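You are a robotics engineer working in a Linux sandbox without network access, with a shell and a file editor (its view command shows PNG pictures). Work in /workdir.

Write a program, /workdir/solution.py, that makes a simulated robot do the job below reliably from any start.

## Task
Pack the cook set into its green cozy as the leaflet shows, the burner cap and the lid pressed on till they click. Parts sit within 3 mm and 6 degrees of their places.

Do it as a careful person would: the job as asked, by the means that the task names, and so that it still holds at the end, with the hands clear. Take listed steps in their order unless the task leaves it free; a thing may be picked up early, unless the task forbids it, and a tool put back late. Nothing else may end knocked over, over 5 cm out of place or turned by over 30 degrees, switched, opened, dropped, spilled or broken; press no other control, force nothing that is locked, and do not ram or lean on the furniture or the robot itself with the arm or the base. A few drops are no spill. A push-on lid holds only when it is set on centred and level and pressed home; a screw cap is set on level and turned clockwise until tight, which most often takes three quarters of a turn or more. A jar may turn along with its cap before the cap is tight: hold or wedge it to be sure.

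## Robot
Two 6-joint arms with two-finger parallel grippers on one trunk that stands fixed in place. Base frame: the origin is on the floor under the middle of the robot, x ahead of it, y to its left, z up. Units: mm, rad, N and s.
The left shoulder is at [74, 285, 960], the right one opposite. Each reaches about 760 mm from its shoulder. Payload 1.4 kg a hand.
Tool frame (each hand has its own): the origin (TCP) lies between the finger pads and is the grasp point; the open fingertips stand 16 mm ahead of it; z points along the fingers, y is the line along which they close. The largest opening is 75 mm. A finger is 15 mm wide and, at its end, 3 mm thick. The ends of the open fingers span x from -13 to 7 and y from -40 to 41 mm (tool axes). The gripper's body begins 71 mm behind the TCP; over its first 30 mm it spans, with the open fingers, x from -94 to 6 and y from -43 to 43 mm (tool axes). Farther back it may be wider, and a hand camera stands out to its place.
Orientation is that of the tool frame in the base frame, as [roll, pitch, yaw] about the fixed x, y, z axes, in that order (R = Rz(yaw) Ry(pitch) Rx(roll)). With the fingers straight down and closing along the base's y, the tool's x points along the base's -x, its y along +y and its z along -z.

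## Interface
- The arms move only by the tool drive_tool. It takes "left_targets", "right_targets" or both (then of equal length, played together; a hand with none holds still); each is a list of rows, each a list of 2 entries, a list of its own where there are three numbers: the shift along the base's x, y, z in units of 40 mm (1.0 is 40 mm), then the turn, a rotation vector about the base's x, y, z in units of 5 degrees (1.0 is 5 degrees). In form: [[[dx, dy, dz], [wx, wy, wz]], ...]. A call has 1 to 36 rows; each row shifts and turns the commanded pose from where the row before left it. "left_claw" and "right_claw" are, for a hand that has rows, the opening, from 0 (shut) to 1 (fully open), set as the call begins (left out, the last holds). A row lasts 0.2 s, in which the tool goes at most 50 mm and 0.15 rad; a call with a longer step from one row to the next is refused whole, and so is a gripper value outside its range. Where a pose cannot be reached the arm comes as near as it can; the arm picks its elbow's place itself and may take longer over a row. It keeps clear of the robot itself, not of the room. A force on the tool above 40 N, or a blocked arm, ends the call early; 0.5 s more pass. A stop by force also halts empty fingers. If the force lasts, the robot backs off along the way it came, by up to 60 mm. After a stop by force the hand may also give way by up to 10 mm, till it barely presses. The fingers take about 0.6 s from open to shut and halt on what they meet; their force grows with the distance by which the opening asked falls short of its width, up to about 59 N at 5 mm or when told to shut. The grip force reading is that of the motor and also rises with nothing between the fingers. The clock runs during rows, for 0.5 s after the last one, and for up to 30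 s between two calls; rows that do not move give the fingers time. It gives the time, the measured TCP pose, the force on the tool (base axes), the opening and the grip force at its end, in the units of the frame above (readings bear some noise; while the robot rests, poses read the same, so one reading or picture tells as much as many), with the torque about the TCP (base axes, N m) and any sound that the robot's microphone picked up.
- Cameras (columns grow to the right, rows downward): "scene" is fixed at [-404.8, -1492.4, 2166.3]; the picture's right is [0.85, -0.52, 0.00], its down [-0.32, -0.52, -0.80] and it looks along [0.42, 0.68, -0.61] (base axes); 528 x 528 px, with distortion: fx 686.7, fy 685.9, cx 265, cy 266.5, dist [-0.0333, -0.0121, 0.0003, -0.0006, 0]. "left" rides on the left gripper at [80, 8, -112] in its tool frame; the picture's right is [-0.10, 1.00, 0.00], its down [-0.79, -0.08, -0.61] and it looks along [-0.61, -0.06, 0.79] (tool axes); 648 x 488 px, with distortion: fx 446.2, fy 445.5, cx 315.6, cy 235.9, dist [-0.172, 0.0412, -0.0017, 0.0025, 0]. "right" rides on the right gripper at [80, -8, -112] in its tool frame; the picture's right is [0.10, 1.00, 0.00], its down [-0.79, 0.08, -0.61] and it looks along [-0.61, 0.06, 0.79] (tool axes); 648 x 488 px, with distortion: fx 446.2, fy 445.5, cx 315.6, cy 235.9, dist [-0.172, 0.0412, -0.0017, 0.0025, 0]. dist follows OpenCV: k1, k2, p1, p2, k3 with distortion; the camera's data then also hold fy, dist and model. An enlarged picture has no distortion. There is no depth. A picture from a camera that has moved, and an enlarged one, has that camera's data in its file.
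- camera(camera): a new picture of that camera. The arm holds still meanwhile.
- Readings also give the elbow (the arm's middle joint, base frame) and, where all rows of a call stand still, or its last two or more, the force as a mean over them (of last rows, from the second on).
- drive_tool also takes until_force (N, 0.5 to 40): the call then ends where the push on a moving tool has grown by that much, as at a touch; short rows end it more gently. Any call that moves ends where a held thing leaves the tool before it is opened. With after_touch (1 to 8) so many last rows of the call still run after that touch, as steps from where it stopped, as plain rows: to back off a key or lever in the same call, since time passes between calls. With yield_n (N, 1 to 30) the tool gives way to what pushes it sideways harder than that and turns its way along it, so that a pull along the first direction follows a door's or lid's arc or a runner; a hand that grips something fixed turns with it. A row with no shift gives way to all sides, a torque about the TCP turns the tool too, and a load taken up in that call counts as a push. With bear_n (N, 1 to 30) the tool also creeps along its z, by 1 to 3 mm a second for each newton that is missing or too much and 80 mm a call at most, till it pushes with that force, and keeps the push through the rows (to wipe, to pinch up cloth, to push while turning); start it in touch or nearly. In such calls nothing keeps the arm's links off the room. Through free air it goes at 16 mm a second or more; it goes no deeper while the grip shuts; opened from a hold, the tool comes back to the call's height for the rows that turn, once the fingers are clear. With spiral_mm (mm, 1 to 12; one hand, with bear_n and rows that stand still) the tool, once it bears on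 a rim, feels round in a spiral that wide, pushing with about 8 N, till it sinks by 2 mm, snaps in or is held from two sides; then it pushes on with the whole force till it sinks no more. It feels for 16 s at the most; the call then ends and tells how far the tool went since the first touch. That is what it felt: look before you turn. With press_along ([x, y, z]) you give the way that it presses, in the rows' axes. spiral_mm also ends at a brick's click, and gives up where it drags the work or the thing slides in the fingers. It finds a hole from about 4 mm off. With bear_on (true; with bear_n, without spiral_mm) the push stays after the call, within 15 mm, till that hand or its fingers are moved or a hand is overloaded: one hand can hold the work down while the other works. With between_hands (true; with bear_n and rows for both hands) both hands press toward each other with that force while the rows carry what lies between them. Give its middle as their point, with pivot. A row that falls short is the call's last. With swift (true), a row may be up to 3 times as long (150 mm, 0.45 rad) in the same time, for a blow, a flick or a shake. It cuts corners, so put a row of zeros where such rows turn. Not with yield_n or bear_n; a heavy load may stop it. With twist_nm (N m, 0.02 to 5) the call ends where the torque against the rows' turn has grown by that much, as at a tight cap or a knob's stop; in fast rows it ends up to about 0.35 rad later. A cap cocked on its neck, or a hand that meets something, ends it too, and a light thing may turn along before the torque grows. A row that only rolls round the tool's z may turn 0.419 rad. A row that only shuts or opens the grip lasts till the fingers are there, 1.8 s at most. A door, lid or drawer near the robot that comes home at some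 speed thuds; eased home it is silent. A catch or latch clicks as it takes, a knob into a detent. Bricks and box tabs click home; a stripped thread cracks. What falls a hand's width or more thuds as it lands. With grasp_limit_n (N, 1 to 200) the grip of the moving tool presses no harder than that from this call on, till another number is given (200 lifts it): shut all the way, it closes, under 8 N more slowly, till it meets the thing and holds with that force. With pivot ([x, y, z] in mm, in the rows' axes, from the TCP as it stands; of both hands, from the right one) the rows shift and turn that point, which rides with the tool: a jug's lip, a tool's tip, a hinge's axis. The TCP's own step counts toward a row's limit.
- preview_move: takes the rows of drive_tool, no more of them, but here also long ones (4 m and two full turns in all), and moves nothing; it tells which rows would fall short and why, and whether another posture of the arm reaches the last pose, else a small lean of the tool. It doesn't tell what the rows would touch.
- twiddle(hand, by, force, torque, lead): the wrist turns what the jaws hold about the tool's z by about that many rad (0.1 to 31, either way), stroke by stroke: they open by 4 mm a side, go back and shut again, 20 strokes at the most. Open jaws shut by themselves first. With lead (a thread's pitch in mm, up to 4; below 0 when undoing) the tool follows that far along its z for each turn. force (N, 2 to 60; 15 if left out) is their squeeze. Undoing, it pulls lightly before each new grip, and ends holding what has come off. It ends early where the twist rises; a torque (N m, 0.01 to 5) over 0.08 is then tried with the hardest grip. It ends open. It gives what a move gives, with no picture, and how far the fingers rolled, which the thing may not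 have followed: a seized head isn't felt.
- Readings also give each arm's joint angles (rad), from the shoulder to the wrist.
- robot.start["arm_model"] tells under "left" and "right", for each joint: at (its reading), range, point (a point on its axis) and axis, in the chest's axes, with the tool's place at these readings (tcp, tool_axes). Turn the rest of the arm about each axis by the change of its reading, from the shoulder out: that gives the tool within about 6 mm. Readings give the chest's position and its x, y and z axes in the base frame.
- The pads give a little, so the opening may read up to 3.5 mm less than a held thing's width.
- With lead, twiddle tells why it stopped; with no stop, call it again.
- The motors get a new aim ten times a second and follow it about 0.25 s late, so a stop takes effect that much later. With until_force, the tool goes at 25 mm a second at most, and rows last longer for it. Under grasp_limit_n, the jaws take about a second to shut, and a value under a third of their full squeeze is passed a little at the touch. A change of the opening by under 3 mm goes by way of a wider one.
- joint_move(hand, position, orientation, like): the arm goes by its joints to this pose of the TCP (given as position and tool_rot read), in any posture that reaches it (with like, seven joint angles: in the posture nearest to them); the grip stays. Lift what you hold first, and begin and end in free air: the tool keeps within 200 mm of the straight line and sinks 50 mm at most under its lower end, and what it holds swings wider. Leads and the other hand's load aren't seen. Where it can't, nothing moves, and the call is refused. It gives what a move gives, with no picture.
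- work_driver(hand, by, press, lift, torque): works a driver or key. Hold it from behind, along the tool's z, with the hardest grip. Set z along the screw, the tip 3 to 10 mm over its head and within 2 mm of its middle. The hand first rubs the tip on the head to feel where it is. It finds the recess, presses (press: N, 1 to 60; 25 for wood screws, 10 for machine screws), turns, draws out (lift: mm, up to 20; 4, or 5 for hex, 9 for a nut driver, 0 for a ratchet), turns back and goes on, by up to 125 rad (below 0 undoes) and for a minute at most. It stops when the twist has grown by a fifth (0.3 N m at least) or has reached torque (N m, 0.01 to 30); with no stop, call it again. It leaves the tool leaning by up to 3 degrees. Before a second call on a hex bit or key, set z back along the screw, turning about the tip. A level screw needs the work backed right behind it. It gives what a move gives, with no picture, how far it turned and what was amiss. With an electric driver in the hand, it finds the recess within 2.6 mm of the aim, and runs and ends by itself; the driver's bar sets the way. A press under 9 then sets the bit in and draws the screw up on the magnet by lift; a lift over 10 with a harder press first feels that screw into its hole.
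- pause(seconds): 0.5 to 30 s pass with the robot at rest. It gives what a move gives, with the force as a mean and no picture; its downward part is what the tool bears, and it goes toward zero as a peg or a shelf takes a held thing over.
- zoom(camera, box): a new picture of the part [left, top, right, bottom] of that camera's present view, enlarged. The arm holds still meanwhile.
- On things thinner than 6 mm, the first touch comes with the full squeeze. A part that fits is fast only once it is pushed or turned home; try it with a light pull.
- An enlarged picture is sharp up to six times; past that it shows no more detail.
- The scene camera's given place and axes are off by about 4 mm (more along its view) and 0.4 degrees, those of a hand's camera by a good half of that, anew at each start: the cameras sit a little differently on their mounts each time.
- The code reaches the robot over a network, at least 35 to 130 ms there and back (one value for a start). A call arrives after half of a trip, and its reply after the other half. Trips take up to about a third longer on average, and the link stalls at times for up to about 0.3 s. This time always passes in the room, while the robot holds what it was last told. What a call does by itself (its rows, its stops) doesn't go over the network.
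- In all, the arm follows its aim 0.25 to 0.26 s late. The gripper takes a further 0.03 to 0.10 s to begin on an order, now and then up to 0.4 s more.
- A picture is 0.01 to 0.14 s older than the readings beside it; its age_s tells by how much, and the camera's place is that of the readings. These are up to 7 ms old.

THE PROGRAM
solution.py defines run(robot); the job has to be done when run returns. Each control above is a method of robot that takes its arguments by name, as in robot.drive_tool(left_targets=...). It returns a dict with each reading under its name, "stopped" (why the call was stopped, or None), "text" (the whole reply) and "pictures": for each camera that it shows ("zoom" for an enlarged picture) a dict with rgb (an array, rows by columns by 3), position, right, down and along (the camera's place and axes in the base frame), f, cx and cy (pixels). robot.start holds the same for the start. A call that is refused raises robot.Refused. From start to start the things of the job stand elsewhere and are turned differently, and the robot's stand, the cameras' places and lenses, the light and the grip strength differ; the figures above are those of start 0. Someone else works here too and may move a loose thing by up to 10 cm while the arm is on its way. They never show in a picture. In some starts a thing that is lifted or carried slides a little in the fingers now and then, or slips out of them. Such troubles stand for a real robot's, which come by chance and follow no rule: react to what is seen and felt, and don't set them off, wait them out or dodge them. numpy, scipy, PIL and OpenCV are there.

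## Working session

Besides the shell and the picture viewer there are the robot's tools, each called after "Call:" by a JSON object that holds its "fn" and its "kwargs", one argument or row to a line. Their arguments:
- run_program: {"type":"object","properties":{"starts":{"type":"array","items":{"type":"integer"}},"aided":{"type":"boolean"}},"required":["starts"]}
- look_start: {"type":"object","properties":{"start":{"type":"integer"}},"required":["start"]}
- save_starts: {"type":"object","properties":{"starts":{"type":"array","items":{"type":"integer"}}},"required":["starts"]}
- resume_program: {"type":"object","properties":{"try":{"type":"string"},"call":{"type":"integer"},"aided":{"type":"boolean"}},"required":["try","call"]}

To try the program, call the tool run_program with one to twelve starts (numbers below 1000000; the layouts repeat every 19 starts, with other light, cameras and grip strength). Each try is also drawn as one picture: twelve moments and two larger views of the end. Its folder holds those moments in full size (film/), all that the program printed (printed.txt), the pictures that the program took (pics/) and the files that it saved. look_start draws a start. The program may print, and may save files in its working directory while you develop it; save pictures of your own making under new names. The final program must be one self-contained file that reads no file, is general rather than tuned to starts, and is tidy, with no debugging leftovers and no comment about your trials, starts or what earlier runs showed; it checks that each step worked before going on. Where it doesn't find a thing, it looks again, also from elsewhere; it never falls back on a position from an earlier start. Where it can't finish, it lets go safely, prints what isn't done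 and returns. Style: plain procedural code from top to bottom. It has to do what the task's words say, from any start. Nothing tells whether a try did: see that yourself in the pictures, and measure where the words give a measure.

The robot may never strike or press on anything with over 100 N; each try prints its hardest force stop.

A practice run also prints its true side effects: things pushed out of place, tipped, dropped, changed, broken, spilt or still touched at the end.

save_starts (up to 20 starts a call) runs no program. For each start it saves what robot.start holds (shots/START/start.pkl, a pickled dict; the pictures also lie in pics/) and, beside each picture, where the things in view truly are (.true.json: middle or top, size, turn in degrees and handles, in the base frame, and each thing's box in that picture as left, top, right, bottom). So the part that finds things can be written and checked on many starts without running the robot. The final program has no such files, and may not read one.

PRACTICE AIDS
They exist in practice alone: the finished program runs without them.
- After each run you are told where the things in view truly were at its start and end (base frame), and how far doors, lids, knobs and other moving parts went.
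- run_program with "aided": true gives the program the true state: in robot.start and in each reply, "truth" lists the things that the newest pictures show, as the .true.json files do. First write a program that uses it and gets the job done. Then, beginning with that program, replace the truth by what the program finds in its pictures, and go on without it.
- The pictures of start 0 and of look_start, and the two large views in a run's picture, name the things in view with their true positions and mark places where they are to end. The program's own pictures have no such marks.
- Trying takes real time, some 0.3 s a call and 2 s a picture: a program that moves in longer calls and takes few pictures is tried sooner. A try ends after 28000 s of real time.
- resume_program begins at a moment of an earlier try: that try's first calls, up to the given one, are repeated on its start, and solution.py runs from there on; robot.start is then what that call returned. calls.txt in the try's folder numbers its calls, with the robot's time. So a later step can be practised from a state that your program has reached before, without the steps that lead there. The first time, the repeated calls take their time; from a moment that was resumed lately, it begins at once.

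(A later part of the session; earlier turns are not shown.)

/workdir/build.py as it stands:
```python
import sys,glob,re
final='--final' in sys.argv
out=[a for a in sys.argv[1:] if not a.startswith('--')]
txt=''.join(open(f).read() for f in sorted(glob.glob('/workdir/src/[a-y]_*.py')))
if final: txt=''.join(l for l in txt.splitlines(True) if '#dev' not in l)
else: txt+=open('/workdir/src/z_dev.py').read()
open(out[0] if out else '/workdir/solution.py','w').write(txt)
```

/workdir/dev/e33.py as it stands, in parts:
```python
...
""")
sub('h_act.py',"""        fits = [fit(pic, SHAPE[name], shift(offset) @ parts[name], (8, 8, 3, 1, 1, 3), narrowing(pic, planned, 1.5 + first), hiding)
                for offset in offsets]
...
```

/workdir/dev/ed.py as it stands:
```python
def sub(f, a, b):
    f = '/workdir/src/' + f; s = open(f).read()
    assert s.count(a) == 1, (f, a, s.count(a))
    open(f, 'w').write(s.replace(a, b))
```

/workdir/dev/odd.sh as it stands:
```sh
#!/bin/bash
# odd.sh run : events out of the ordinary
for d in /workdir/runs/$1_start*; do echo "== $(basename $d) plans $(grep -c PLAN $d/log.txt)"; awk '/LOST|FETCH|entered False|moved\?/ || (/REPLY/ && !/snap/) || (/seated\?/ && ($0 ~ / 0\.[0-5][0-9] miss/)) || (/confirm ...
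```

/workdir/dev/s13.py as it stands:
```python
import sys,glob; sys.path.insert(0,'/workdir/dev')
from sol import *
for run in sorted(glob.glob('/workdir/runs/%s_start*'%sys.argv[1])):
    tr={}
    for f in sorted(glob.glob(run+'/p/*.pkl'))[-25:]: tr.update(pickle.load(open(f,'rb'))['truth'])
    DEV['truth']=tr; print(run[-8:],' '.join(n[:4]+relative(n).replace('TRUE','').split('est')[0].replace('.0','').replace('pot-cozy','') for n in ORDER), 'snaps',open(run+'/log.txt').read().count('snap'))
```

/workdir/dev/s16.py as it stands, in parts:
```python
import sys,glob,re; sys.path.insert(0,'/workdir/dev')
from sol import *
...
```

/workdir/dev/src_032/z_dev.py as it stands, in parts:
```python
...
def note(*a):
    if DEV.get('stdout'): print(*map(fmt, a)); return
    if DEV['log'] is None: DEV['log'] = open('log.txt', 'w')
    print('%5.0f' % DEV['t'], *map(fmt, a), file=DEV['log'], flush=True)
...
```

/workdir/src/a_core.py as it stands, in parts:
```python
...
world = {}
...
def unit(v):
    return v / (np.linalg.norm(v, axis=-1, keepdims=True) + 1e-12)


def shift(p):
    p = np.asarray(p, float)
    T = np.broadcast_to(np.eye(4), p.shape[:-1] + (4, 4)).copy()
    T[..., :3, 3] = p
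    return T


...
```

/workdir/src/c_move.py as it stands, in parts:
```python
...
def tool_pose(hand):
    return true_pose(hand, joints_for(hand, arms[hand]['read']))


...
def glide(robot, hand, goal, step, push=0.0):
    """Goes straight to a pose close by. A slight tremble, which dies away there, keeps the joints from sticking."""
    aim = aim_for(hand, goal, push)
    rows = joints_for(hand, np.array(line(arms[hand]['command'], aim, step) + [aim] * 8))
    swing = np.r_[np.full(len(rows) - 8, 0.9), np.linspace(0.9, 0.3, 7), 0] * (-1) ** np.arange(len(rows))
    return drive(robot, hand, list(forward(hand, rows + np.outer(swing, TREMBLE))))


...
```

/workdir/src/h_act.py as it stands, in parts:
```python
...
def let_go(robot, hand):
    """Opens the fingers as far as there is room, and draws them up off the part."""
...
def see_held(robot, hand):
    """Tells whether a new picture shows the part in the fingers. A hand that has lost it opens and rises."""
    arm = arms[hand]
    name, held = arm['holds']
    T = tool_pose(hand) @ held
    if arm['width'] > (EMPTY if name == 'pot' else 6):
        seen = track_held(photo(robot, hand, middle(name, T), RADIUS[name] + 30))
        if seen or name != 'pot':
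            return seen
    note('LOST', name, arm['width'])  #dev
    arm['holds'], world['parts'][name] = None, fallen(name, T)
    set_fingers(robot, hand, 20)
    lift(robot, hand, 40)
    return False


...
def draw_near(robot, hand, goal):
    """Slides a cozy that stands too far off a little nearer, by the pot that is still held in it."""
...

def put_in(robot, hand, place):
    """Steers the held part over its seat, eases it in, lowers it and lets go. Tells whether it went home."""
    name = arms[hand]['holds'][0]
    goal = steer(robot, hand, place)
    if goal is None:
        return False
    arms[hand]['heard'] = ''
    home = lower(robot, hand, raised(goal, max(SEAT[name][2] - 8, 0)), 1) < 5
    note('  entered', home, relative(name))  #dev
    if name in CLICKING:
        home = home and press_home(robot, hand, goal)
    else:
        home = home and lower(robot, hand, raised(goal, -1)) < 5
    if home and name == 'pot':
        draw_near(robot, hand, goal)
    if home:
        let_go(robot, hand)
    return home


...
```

```bash
cd /workdir; cat > dev/e34.py <<'E'
import sys,re; sys.path.insert(0,'/workdir/dev')
from ed import sub
sub('h_act.py','''def put_in(robot, hand, place):''','''def centre_load(robot, hand):
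    """The caddy has play in the pot, and the pot in the cozy. Eases the closed pot by its knob to the side
    where the two make up for each other."""
    off = (world['parts']['caddy'] - world['parts']['pot'])[:3, 3] * [1, 1, 0]
    before = tool_pose(hand)  #dev
    glide(robot, hand, shift(-5 * unit(off)) @ tool_pose(hand), 1)
    note('CENTRE', off, (tool_pose(hand) - before)[:3, 3])  #dev


def put_in(robot, hand, place):''')
sub('h_act.py','''    if home and name == 'pot':
        draw_near(robot, hand, goal)
    if home:
        let_go(robot, hand)
    return home''','''    if not home:
        print(f'The {name} did not go into its seat.')
        return False
    if name == 'pot':
        draw_near(robot, hand, goal)
    if name == 'lid':
        centre_load(robot, hand)
    let_go(robot, hand)
    return True''')
sub('h_act.py','''    note('LOST', name, arm['width'])  #dev
''','''    note('LOST', name, arm['width'])  #dev
    print(f'The {name} is no longer in the fingers.')
''')
E
python3 dev/e34.py; python3 build.py; rm -rf dev/src_033; cp -r src dev/src_033
```

```text
(no output)
```

Call:
{"fn": "run_program", "kwargs": {
  "starts": [51,52,53,58,61,63,65,66,67,68,69,70],
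  "aided": true
}}

```text
start 51: the program ran to its end; ended at 850 s after 406 calls; force stops 0; side effects: none; picture: runs/033_start51/film.png
truly, at the start (base frame, mm): wide camp pot middle [374.0, 205.0, 782.0], turned -90.0 degrees; orange caddy middle [384.0, -150.0, 775.0], turned -90.0 degrees; brass spirit burner middle [441.0, -365.0, 764.0], turned -163.0 degrees; small fuel flask middle [509.0, -279.0, 774.0], turned -147.0 degrees; blue fuel measure middle [308.0, -26.0, 770.0], turned -13.0 degrees; yellow match case middle [266.0, -83.0, 765.0], turned -178.0 degrees; black burner cap middle [494.0, -148.0, 756.0], turned 47.0 degrees; wide camp pot lid middle [493.0, 401.0, 761.0], turned 135.0 degrees; cook set board middle [429.0, 30.0, 744.0], turned -90.0 degrees; green pot cozy middle [454.0, 30.0, 767.0], turned -90.0 degrees
truly, at the end (base frame, mm): wide camp pot middle [453.0, 34.0, 787.0], turned -161.0 degrees; orange caddy middle [454.0, 33.0, 783.0], turned -90.0 degrees; wide camp pot lid middle [453.0, 34.0, 827.0], turned 98.0 degrees; green pot cozy middle [454.0, 33.0, 767.0], turned -89.0 degrees; cook set board middle [429.0, 30.0, 744.0], turned -90.0 degrees
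The burner is no longer in the fingers.
The cook set is packed.

start 52: the program ran to its end; ended at 822 s after 383 calls; force stops 0; side effects: none; picture: runs/033_start52/film.png
truly, at the start (base frame, mm): wide camp pot middle [374.0, 155.0, 782.0], turned -90.0 degrees; orange caddy middle [384.0, -200.0, 775.0], turned -90.0 degrees; brass spirit burner middle [505.0, 134.0, 768.0], turned -155.0 degrees; small fuel flask middle [354.0, -454.0, 756.0], turned -1.0 degrees; blue fuel measure middle [359.0, -347.0, 770.0], turned -82.0 degrees; yellow match case middle [516.0, -367.0, 774.0], turned -128.0 degrees; black burner cap middle [288.0, -326.0, 756.0], turned 47.0 degrees; wide camp pot lid middle [550.0, 335.0, 759.0], turned -101.0 degrees; cook set board middle [429.0, -20.0, 744.0], turned -90.0 degrees; green pot cozy middle [454.0, -20.0, 767.0], turned -90.0 degrees
truly, at the end (base frame, mm): wide camp pot middle [454.0, -20.0, 787.0], turned -134.0 degrees; orange caddy middle [455.0, -20.0, 783.0], turned -89.0 degrees; brass spirit burner middle [453.0, 16.0, 780.0], turned -112.0 degrees; yellow match case middle [413.0, -31.0, 787.0], turned -100.0 degrees; black burner cap middle [453.0, 16.0, 798.0], turned 49.0 degrees; wide camp pot lid middle [454.0, -20.0, 827.0], turned -150.0 degrees; cook set board middle [429.0, -20.0, 744.0], turned -90.0 degrees; green pot cozy middle [455.0, -20.0, 767.0], turned -89.0 degrees
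The cook set is packed.

start 53: the program ran to its end; ended at 702 s after 349 calls; force stops 0; side effects: none; picture: runs/033_start53/film.png
truly, at the start (base frame, mm): wide camp pot middle [374.0, 228.0, 782.0], turned -159.0 degrees; orange caddy middle [370.0, -188.0, 775.0], turned -98.0 degrees; brass spirit burner middle [593.0, -347.0, 768.0], turned -6.0 degrees; small fuel flask middle [612.0, -176.0, 774.0], turned 4.0 degrees; blue fuel measure middle [425.0, -337.0, 770.0], turned -149.0 degrees; yellow match case middle [444.0, -383.0, 774.0], turned -173.0 degrees; black burner cap middle [514.0, -242.0, 756.0], turned 180.0 degrees; wide camp pot lid middle [574.0, 300.0, 761.0], turned -73.0 degrees; cook set board middle [479.0, -20.0, 744.0], turned -90.0 degrees; green pot cozy middle [504.0, -20.0, 767.0], turned -90.0 degrees
truly, at the end (base frame, mm): wide camp pot middle [505.0, -20.0, 787.0], turned -119.0 degrees; orange caddy middle [505.0, -20.0, 783.0], turned -91.0 degrees; brass spirit burner middle [506.0, 16.0, 780.0], turned 103.0 degrees; yellow match case middle [463.0, -29.0, 787.0], turned -93.0 degrees; black burner cap middle [506.0, 16.0, 798.0], turned -117.0 degrees; wide camp pot lid middle [505.0, -20.0, 827.0], turned -110.0 degrees
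The cook set is packed.

start 58: the program ran to its end; ended at 728 s after 350 calls; force stops 0; side effects: none; picture: runs/033_start58/film.png
truly, at the start (base frame, mm): wide camp pot middle [324.0, 205.0, 782.0], turned -90.0 degrees; orange caddy middle [311.0, -141.0, 775.0], turned 10.0 degrees; brass spirit burner middle [413.0, -340.0, 768.0], turned 124.0 degrees; small fuel flask middle [292.0, -15.0, 774.0], turned -131.0 degrees; blue fuel measure middle [677.0, -198.0, 761.0], turned -171.0 degrees; yellow match case middle [244.0, -268.0, 774.0], turned -14.0 degrees; black burner cap middle [414.0, -263.0, 756.0], turned 169.0 degrees; wide camp pot lid middle [405.0, 394.0, 761.0], turned 27.0 degrees; green pot cozy middle [404.0, 30.0, 767.0], turned -90.0 degrees; cook set board middle [379.0, 30.0, 744.0], turned -90.0 degrees; cook set leaflet middle [668.0, 114.0, 873.0], turned -85.0 degrees
truly, at the end (base frame, mm): wide camp pot middle [407.0, 27.0, 787.0], turned -56.0 degrees; orange caddy middle [408.0, 27.0, 783.0], turned -91.0 degrees; brass spirit burner middle [409.0, 62.0, 780.0], turned 157.0 degrees; wide camp pot lid middle [407.0, 27.0, 827.0], turned -73.0 degrees; green pot cozy middle [406.0, 28.0, 767.0], turned -90.0 degrees; cook set board middle [379.0, 30.0, 744.0], turned -90.0 degrees
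The caddy did not go into its seat.
The cook set is packed.

start 61: the program ran to its end; ended at 737 s after 344 calls; force stops 0; side effects: none; picture: runs/033_start61/film.png
truly, at the start (base frame, mm): wide camp pot middle [333.0, 342.0, 782.0], turned -99.0 degrees; orange caddy middle [330.0, -61.0, 775.0], turned 78.0 degrees; brass spirit burner middle [460.0, 14.0, 768.0], turned -177.0 degrees; small fuel flask middle [537.0, -89.0, 774.0], turned 68.0 degrees; blue fuel measure middle [488.0, -217.0, 770.0], turned -147.0 degrees; yellow match case middle [559.0, 90.0, 774.0], turned 101.0 degrees; black burner cap middle [295.0, 80.0, 756.0], turned 134.0 degrees; wide camp pot lid middle [528.0, 448.0, 761.0], turned 74.0 degrees; green pot cozy middle [454.0, 130.0, 767.0], turned -90.0 degrees; cook set board middle [429.0, 130.0, 744.0], turned -90.0 degrees; cook set leaflet middle [700.0, 120.0, 873.0], turned -93.0 degrees
truly, at the end (base frame, mm): wide camp pot middle [455.0, 128.0, 787.0], turned 162.0 degrees; orange caddy middle [456.0, 128.0, 783.0], turned -88.0 degrees; brass spirit burner middle [456.0, 164.0, 780.0], turned -180.0 degrees; yellow match case middle [415.0, 118.0, 787.0], turned 158.0 degrees; wide camp pot lid middle [455.0, 128.0, 827.0], turned 49.0 degrees; cook set board middle [429.0, 130.0, 744.0], turned -90.0 degrees; green pot cozy middle [456.0, 129.0, 767.0], turned -90.0 degrees; teal pack towel middle [465.0, -612.0, 761.0]
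The cook set is packed.

start 63: the program ran to its end; ended at 675 s after 339 calls; force stops 0; side effects: none; picture: runs/033_start63/film.png
truly, at the start (base frame, mm): wide camp pot middle [374.0, 205.0, 782.0], turned -90.0 degrees; orange caddy middle [383.0, -173.0, 775.0], turned -26.0 degrees; brass spirit burner middle [551.0, -223.0, 768.0], turned 168.0 degrees; small fuel flask middle [258.0, -171.0, 765.0], turned 44.0 degrees; blue fuel measure middle [363.0, -310.0, 770.0], turned -148.0 degrees; yellow match case middle [465.0, -313.0, 774.0], turned 41.0 degrees; black burner cap middle [569.0, -394.0, 747.0], turned 72.0 degrees; wide camp pot lid middle [494.0, 387.0, 761.0], turned 11.0 degrees; cook set board middle [429.0, 30.0, 744.0], turned -90.0 degrees; green pot cozy middle [454.0, 30.0, 767.0], turned -90.0 degrees
truly, at the end (base frame, mm): wide camp pot middle [455.0, 33.0, 787.0], turned -160.0 degrees; orange caddy middle [457.0, 33.0, 783.0], turned -90.0 degrees; wide camp pot lid middle [455.0, 33.0, 827.0], turned -21.0 degrees; green pot cozy middle [456.0, 33.0, 767.0], turned -90.0 degrees; cook set board middle [429.0, 30.0, 744.0], turned -90.0 degrees
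The cook set is packed.

start 65: the program ran to its end; ended at 713 s after 351 calls; force stops 0; side effects: none; picture: runs/033_start65/film.png
truly, at the start (base frame, mm): wide camp pot middle [357.0, 161.0, 782.0], turned -112.0 degrees; orange caddy middle [492.0, -207.0, 775.0], turned -81.0 degrees; brass spirit burner middle [372.0, -68.0, 768.0], turned -153.0 degrees; small fuel flask middle [370.0, -155.0, 774.0], turned 98.0 degrees; blue fuel measure middle [441.0, -368.0, 770.0], turned -32.0 degrees; yellow match case middle [598.0, -285.0, 774.0], turned -17.0 degrees; black burner cap middle [308.0, -271.0, 751.0], turned 26.0 degrees; wide camp pot lid middle [506.0, 366.0, 761.0], turned -4.0 degrees; cook set board middle [479.0, -20.0, 744.0], turned -90.0 degrees; green pot cozy middle [504.0, -20.0, 767.0], turned -90.0 degrees
truly, at the end (base frame, mm): wide camp pot middle [508.0, -21.0, 787.0], turned -121.0 degrees; orange caddy middle [509.0, -21.0, 783.0], turned -89.0 degrees; brass spirit burner middle [508.0, 15.0, 780.0], turned -57.0 degrees; yellow match case middle [468.0, -32.0, 787.0], turned -7.0 degrees; black burner cap middle [508.0, 15.0, 798.0], turned -60.0 degrees; wide camp pot lid middle [508.0, -21.0, 827.0], turned -45.0 degrees
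The cook set is packed.

start 66: the program ran to its end; ended at 748 s after 355 calls; force stops 0; side effects: none; picture: runs/033_start66/film.png
truly, at the start (base frame, mm): wide camp pot middle [374.0, 105.0, 782.0], turned -90.0 degrees; orange caddy middle [407.0, -251.0, 775.0], turned -19.0 degrees; brass spirit burner middle [516.0, -469.0, 764.0], turned -78.0 degrees; small fuel flask middle [368.0, -373.0, 774.0], turned -90.0 degrees; blue fuel measure middle [324.0, -445.0, 770.0], turned -173.0 degrees; yellow match case middle [548.0, -328.0, 774.0], turned 174.0 degrees; black burner cap middle [262.0, -290.0, 752.0], turned 98.0 degrees; wide camp pot lid middle [473.0, 291.0, 761.0], turned 75.0 degrees; cook set board middle [429.0, -70.0, 744.0], turned -90.0 degrees; green pot cozy middle [454.0, -70.0, 767.0], turned -90.0 degrees
truly, at the end (base frame, mm): wide camp pot middle [458.0, -71.0, 787.0], turned -114.0 degrees; orange caddy middle [459.0, -70.0, 783.0], turned -90.0 degrees; brass spirit burner middle [459.0, -34.0, 780.0], turned 41.0 degrees; yellow match case middle [417.0, -80.0, 787.0], turned -176.0 degrees; black burner cap middle [459.0, -34.0, 798.0], turned 75.0 degrees; wide camp pot lid middle [458.0, -71.0, 827.0], turned -6.0 degrees; cook set board middle [429.0, -70.0, 744.0], turned -90.0 degrees; green pot cozy middle [457.0, -71.0, 767.0], turned -90.0 degrees
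The cook set is packed.

start 67: the program ran to its end; ended at 732 s after 347 calls; force stops 0; side effects: none; picture: runs/033_start67/film.png
truly, at the start (base frame, mm): wide camp pot middle [431.0, 398.0, 782.0], turned -105.0 degrees; orange caddy middle [369.0, -104.0, 775.0], turned 104.0 degrees; brass spirit burner middle [599.0, -153.0, 768.0], turned 138.0 degrees; small fuel flask middle [581.0, -266.0, 774.0], turned 59.0 degrees; blue fuel measure middle [377.0, 92.0, 770.0], turned 175.0 degrees; yellow match case middle [494.0, -275.0, 774.0], turned 134.0 degrees; black burner cap middle [366.0, -257.0, 756.0], turned -177.0 degrees; wide camp pot lid middle [645.0, 409.0, 759.0], turned 130.0 degrees; cook set board middle [479.0, 80.0, 744.0], turned -90.0 degrees; green pot cozy middle [504.0, 80.0, 767.0], turned -90.0 degrees; teal pack towel middle [515.0, -662.0, 761.0]
truly, at the end (base frame, mm): wide camp pot middle [503.0, 80.0, 787.0], turned -125.0 degrees; orange caddy middle [505.0, 80.0, 783.0], turned -89.0 degrees; brass spirit burner middle [504.0, 116.0, 780.0], turned -160.0 degrees; yellow match case middle [464.0, 70.0, 787.0], turned 148.0 degrees; black burner cap middle [504.0, 116.0, 798.0], turned -61.0 degrees; wide camp pot lid middle [503.0, 80.0, 827.0], turned 116.0 degrees; cook set board middle [479.0, 80.0, 744.0], turned -90.0 degrees; green pot cozy middle [504.0, 80.0, 767.0], turned -90.0 degrees
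The cook set is packed.

start 68: the program ran to its end; ended at 926 s after 431 calls; force stops 0; side effects: none; picture: runs/033_start68/film.png
truly, at the start (base frame, mm): wide camp pot middle [331.0, 192.0, 782.0], turned 176.0 degrees; orange caddy middle [384.0, -200.0, 775.0], turned -90.0 degrees; brass spirit burner middle [522.0, 121.0, 768.0], turned -179.0 degrees; small fuel flask middle [485.0, -457.0, 756.0], turned 175.0 degrees; blue fuel measure middle [536.0, -207.0, 770.0], turned 103.0 degrees; yellow match case middle [435.0, -428.0, 751.0], turned -170.0 degrees; black burner cap middle [569.0, -346.0, 756.0], turned -115.0 degrees; wide camp pot lid middle [577.0, 294.0, 761.0], turned -10.0 degrees; green pot cozy middle [454.0, -20.0, 767.0], turned -90.0 degrees; cook set board middle [429.0, -20.0, 744.0], turned -90.0 degrees; cook set leaflet middle [699.0, -59.0, 873.0], turned -88.0 degrees
truly, at the end (base frame, mm): wide camp pot middle [459.0, -19.0, 787.0], turned 157.0 degrees; orange caddy middle [460.0, -20.0, 783.0], turned -91.0 degrees; brass spirit burner middle [461.0, 16.0, 780.0], turned -125.0 degrees; yellow match case middle [419.0, -30.0, 787.0], turned 157.0 degrees; black burner cap middle [461.0, 16.0, 798.0], turned -22.0 degrees; wide camp pot lid middle [459.0, -19.0, 827.0], turned -49.0 degrees; cook set board middle [429.0, -20.0, 744.0], turned -90.0 degrees; green pot cozy middle [460.0, -20.0, 767.0], turned -90.0 degrees
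The cook set is packed.

start 69: the program ran to its end; ended at 746 s after 355 calls; force stops 0; side effects: none; picture: runs/033_start69/film.png
truly, at the start (base frame, mm): wide camp pot middle [330.0, 255.0, 782.0], turned 84.0 degrees; orange caddy middle [380.0, -136.0, 775.0], turned 98.0 degrees; brass spirit burner middle [519.0, -50.0, 768.0], turned -90.0 degrees; small fuel flask middle [415.0, -276.0, 774.0], turned 107.0 degrees; blue fuel measure middle [330.0, -279.0, 770.0], turned 102.0 degrees; yellow match case middle [534.0, -111.0, 774.0], turned 125.0 degrees; black burner cap middle [520.0, -279.0, 756.0], turned 35.0 degrees; wide camp pot lid middle [535.0, 423.0, 761.0], turned 79.0 degrees; green pot cozy middle [454.0, 80.0, 767.0], turned -90.0 degrees; cook set board middle [429.0, 80.0, 744.0], turned -90.0 degrees; teal pack towel middle [465.0, -662.0, 761.0]; cook set leaflet middle [721.0, 56.0, 873.0], turned -93.0 degrees
truly, at the end (base frame, mm): wide camp pot middle [455.0, 81.0, 787.0], turned -4.0 degrees; orange caddy middle [456.0, 82.0, 783.0], turned -88.0 degrees; brass spirit burner middle [455.0, 118.0, 780.0], turned -25.0 degrees; yellow match case middle [416.0, 70.0, 787.0], turned 120.0 degrees; black burner cap middle [455.0, 118.0, 798.0], turned 144.0 degrees; wide camp pot lid middle [455.0, 81.0, 827.0], turned 8.0 degrees; cook set board middle [429.0, 80.0, 744.0], turned -90.0 degrees; green pot cozy middle [456.0, 81.0, 767.0], turned -91.0 degrees; teal pack towel middle [465.0, -662.0, 761.0]
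The pot did not go into its seat.
The cook set is packed.

start 70: the program ran to its end; ended at 735 s after 357 calls; force stops 0; side effects: none; picture: runs/033_start70/film.png
truly, at the start (base frame, mm): wide camp pot middle [374.0, 205.0, 782.0], turned -90.0 degrees; orange caddy middle [384.0, -150.0, 775.0], turned -90.0 degrees; brass spirit burner middle [441.0, -365.0, 764.0], turned -163.0 degrees; small fuel flask middle [509.0, -279.0, 774.0], turned -147.0 degrees; blue fuel measure middle [308.0, -26.0, 770.0], turned -13.0 degrees; yellow match case middle [266.0, -83.0, 765.0], turned -178.0 degrees; black burner cap middle [494.0, -148.0, 756.0], turned 47.0 degrees; wide camp pot lid middle [493.0, 401.0, 761.0], turned 135.0 degrees; cook set board middle [429.0, 30.0, 744.0], turned -90.0 degrees; green pot cozy middle [454.0, 30.0, 767.0], turned -90.0 degrees
truly, at the end (base frame, mm): wide camp pot middle [457.0, 33.0, 787.0], turned -154.0 degrees; orange caddy middle [458.0, 33.0, 783.0], turned -90.0 degrees; brass spirit burner middle [458.0, 68.0, 780.0], turned -9.0 degrees; wide camp pot lid middle [457.0, 33.0, 827.0], turned 89.0 degrees; green pot cozy middle [457.0, 32.0, 767.0], turned -89.0 degrees; cook set board middle [429.0, 30.0, 744.0], turned -90.0 degrees
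The lid did not go into its seat.
The cook set is packed.
```

```bash
cd /workdir; export OMP_NUM_THREADS=1; python3 build.py dev/sol.py; python3 dev/s16.py 033 2>&1 | grep -v Warn; grep -H CENTRE runs/033*/log.txt | cut -c10-; python3 dev/s13.py 033; dev/odd.sh 033 | grep -v "moved?" | cut -c1-150
```

```text
after      cozy moved | pot-cozy | caddy-pot | caddy-cozy | caddy yaw, cozy yaw
pot        12 mean [0.0 0.0 0.5 -0.2 0.0 0.0 0.0 0.0 0.0 -0.1] sd [0.0 0.0 0.5 0.7 0.0 0.0 0.0 0.0 0.0 0.3] rms caddy-cozy 0.00
caddy      12 mean [0.2 0.0 0.8 -0.1 0.8 -0.2 1.6 -0.2 0.2 -0.1] sd [0.4 0.4 0.6 0.8 0.7 0.8 1.1 1.2 0.6 0.3] rms caddy-cozy 2.31
burner     12 mean [0.1 -0.1 0.8 0.0 1.1 0.0 1.8 0.0 -0.2 -0.1] sd [0.3 0.3 0.6 0.8 0.8 0.7 0.9 1.0 0.6 0.3] rms caddy-cozy 2.27
cap        12 mean [0.0 0.1 0.8 -0.1 0.9 -0.2 1.7 -0.3 -0.2 -0.1] sd [0.0 0.5 0.6 0.6 0.9 0.6 1.1 0.9 0.7 0.3] rms caddy-cozy 2.24
match case 12 mean [0.0 0.0 0.8 -0.1 1.1 -0.2 1.8 -0.3 0.0 -0.1] sd [0.0 0.0 0.6 0.6 0.9 0.6 1.0 0.8 0.7 0.3] rms caddy-cozy 2.27
measure    12 mean [0.0 0.0 0.8 -0.1 1.2 -0.2 2.0 -0.2 0.0 -0.1] sd [0.0 0.0 0.6 0.6 0.7 0.7 0.9 0.9 0.8 0.3] rms caddy-cozy 2.40
flask      12 mean [0.0 -0.1 0.8 0.0 1.6 -0.2 2.3 -0.2 0.2 0.0] sd [0.0 0.3 0.6 0.7 0.5 0.7 0.7 1.0 0.9 0.0] rms caddy-cozy 2.66
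lid        12 mean [0.8 0.2 -0.6 0.2 1.1 0.0 0.5 0.2 0.3 0.2] sd [1.0 1.1 0.9 0.7 0.5 0.6 1.0 0.7 1.0 0.6] rms caddy-cozy 1.35
start51/log.txt:  835 CENTRE [2.4 -1.3 0.0] [-3.3 1.9 0.5]
start52/log.txt:  807 CENTRE [1.5 0.2 0.0] [-3.3 0.0 0.4]
start53/log.txt:  684 CENTRE [2.8 -1.3 0.0] [-3.5 1.6 0.1]
start58/log.txt:  714 CENTRE [1.3 -1.3 0.0] [-0.6 0.7 0.1]
start61/log.txt:  720 CENTRE [2.1 -0.8 0.0] [-2.7 0.3 0.3]
start63/log.txt:  660 CENTRE [2.3 -1.7 0.0] [-1.4 1.8 -0.6]
start65/log.txt:  698 CENTRE [1.8 -1.6 0.0] [-1.9 1.5 -0.7]
start66/log.txt:  732 CENTRE [1.7 0.7 0.0] [-1.9 -0.7 0.7]
start67/log.txt:  717 CENTRE [2.0 0.4 0.0] [-4.0 -1.1 -0.1]
start68/log.txt:  911 CENTRE [0.8 -1.1 0.0] [-1.9 2.8 -0.9]
start69/log.txt:  732 CENTRE [2.2 0.1 0.0] [-3.2 -0.2 -0.1]
start70/log.txt:  721 CENTRE [1.8 -0.7 0.0] [-1.5 1.1 0.4]
_start51 pot cadd [1 -1 0.1] t0 burn [1 0 0] t0 cap [0 0 0.2] t0 matc [1 0 0.5] t0 meas [1 0 0] t0 flas [1 -0 0.5] t0 lid [0 0 1.4] t0 snaps 2
_start52 pot cadd [1 0 0.1] t0 burn [-1.4 0 0] t0 cap [0 0 0.2] t0 matc [-0.2 -0.3 0.5] t0 meas [0.2 0.1 0] t0 flas [0.7 0.3 0.5] t0 lid [0 0 1.4] t0 snaps 2
_start53 pot cadd [0 0 0.1] t0 burn [0.4 0 0] t0 cap [0 0 0.2] t0 matc [0.2 0.3 0.5] t0 meas [0.8 -0.1 0] t0 flas [0.3 -0.3 0.5] t0 lid [0 0 1.4] t0 snaps 2
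_start58 pot cadd [1 0 0.1] t0 burn [0.4 -1 0] t0 cap [0 0 0.2] t0 matc [0.2 -0.7 0.5] t0 meas [0.8 -1.1 0] t0 flas [0.3 -0.3 0.5] t0 lid [0 0 1.4] t0 snaps 2
_start61 pot cadd [1 0 0.1] t0 burn [1.3 0 0] t0 cap [0 0 0.2] t0 matc [0.6 1.5 0.5] t0 meas [0.5 0.1 0] t0 flas [0.4 -0.3 0.5] t0 lid [0 0 1.4] t0 snaps 2
_start63 pot cadd [2 0 0.1] t0 burn [0 -1 0] t0 cap [0 0 0.2] t0 matc [0 0 0.5] t0 meas [0 0 0] t0 flas [0 -1 0.5] t0 lid [0 0 1.5] t0 snaps 2
_start65 pot cadd [1 0 0.1] t0 burn [-0.4 0 0] t0 cap [0 0 0.2] t0 matc [0.8 -0.3 0.5] t0 meas [0.2 0.1 0] t0 flas [0.7 -0.7 0.5] t0 lid [0 0 1.4] t0 snaps 2
_start66 pot cadd [1 1 0.1] t0 burn [0 0 0] t0 cap [0 0 0.2] t0 matc [0 0 0.5] t0 meas [0 0 0] t0 flas [0 0 0.5] t0 lid [0 0 1.4] t0 snaps 2
_start67 pot cadd [2 0 0.1] t0 burn [-0.4 0 0] t0 cap [0 0 0.2] t0 matc [0.8 0.7 0.5] t0 meas [0.2 1.1 0] t0 flas [0.7 0.3 0.5] t0 lid [0 0 1.4] t0 snaps 2
_start68 pot cadd [1 -1 0.1] t0 burn [0.4 0 0] t0 cap [0 0 0.2] t0 matc [1.2 -0.7 0.5] t0 meas [0.8 -0.1 0] t0 flas [0.3 -0.3 0.5] t0 lid [0 0 1.4] t0 snaps 2
_start69 pot cadd [1 1 0.1] t0 burn [0.3 0 0] t0 cap [0 0 0.2] t0 matc [1.6 -0.5 0.5] t0 meas [1.5 0.1 0] t0 flas [0.4 0.7 0.5] t0 lid [0 0 1.4] t0 snaps 2
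_start70 pot cadd [1 0 0.1] t0 burn [0 -1 0] t0 cap [0 0 0.2] t0 matc [0 -1 0.5] t0 meas [0 0 0] t0 flas [1 -1 0.5] t0 lid [0 0 1.4] t0 snaps 2
== 033_start51 plans 11
  322 REPLY right stopped in row 8 (right hand): the held thing left the tool; the commanded pose is now the measured one {'stopped in row 8
  324 LOST burner 0.00
  332 confirm burner right 53 0.32 [-6.5 2.0 1.1] tilt 89.3/90 
   again:   347 PLAN burner right False g0 lean 90 cost 17.0 (pick 3.6 put 0.7)
== 033_start52 plans 10
== 033_start53 plans 8
== 033_start58 plans 8
== 033_start61 plans 9
== 033_start63 plans 8
== 033_start65 plans 9
   again:   391 PLAN cap right True g1 lean -15 cost 8.7 (pick 4.3 put 4.4)
== 033_start66 plans 8
  148 confirm match case right 23 0.31 [-20.5 -145.1 -25.4] tilt 101.3/0 
  425 confirm flask right 69 0.47 [0.3 -0.3 -1.6] tilt 0.8/0 
== 033_start67 plans 8
== 033_start68 plans 12
  133 confirm match case right 19 0.48 [-21.6 -21.3 2.4] tilt 90.2/90 
== 033_start69 plans 8
== 033_start70 plans 8
  667   entered False TRUE [4.0 3.0 5.4] t1
```

```bash
cd /workdir && ls && wc -l src/* && grep -n "def centre_load" -A45 src/h_act.py
```

```text
__pycache__
build.py
dev
exp.py
lib0.py
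m.png
m1.png
m2.png
m3.png
m_scene0.png
m_scene1.png
mont.py
pics
runs
shots
solution.py
src
start0
tab.py
tab2.py
  266 src/a_core.py
  243 src/b_plan.py
  148 src/c_move.py
  111 src/d_see.py
  231 src/e_fit.py
  271 src/f_find.py
  272 src/g_track.py
  331 src/h_act.py
   51 src/z_dev.py
 1924 total
217:def centre_load(robot, hand):
218-    """The caddy has play in the pot, and the pot in the cozy. Eases the closed pot by its knob to the side
219-    where the two make up for each other."""
220-    off = (world['parts']['caddy'] - world['parts']['pot'])[:3, 3] * [1, 1, 0]
221-    before = tool_pose(hand)  #dev
222-    glide(robot, hand, shift(-5 * unit(off)) @ tool_pose(hand), 1)
223-    note('CENTRE', off, (tool_pose(hand) - before)[:3, 3])  #dev
224-
225-
226-def put_in(robot, hand, place):
227-    """Steers the held part over its seat, eases it in, lowers it and lets go. Tells whether it went home."""
228-    name = arms[hand]['holds'][0]
229-    goal = steer(robot, hand, place)
230-    if goal is None:
231-        return False
232-    arms[hand]['heard'] = ''
233-    home = lower(robot, hand, raised(goal, max(SEAT[name][2] - 8, 0)), 1) < 5
234-    note('  entered', home, relative(name))  #dev
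235-    if name in CLICKING:
236-        home = home and press_home(robot, hand, goal)
237-    else:
238-        home = home and lower(robot, hand, raised(goal, -1)) < 5
239-    if not home:
240-        print(f'The {name} did not go into its seat.')
241-        return False
242-    if name == 'pot':
243-        draw_near(robot, hand, goal)
244-    if name == 'lid':
245-        centre_load(robot, hand)
246-    let_go(robot, hand)
247-    return True
248-
249-
250-def carry(robot, name, plan):
251-    """Takes the part where the plan says. If it won't go into its seat, it is put back. Tells whether it went in."""
252-    hand, arm = plan['hand'], arms[plan['hand']]
253-    origin = pick_up(robot, name, plan)
254-    if origin is None:
255-        return False
256-    for _ in range(3 if plan['seat'] else 0):
257-        seat = seat_pose(name)
258-        place = best_heading(hand, seat @ about('z', heading(plan['place']) - heading(seat)))
259-        if place is None:
260-            break
261-        over = raised(place @ inverse(arm['holds'][1]), rim_height() - place[2, 3] + 22)
262-        if travel(robot, hand, over) and put_in(robot, hand, place):
```

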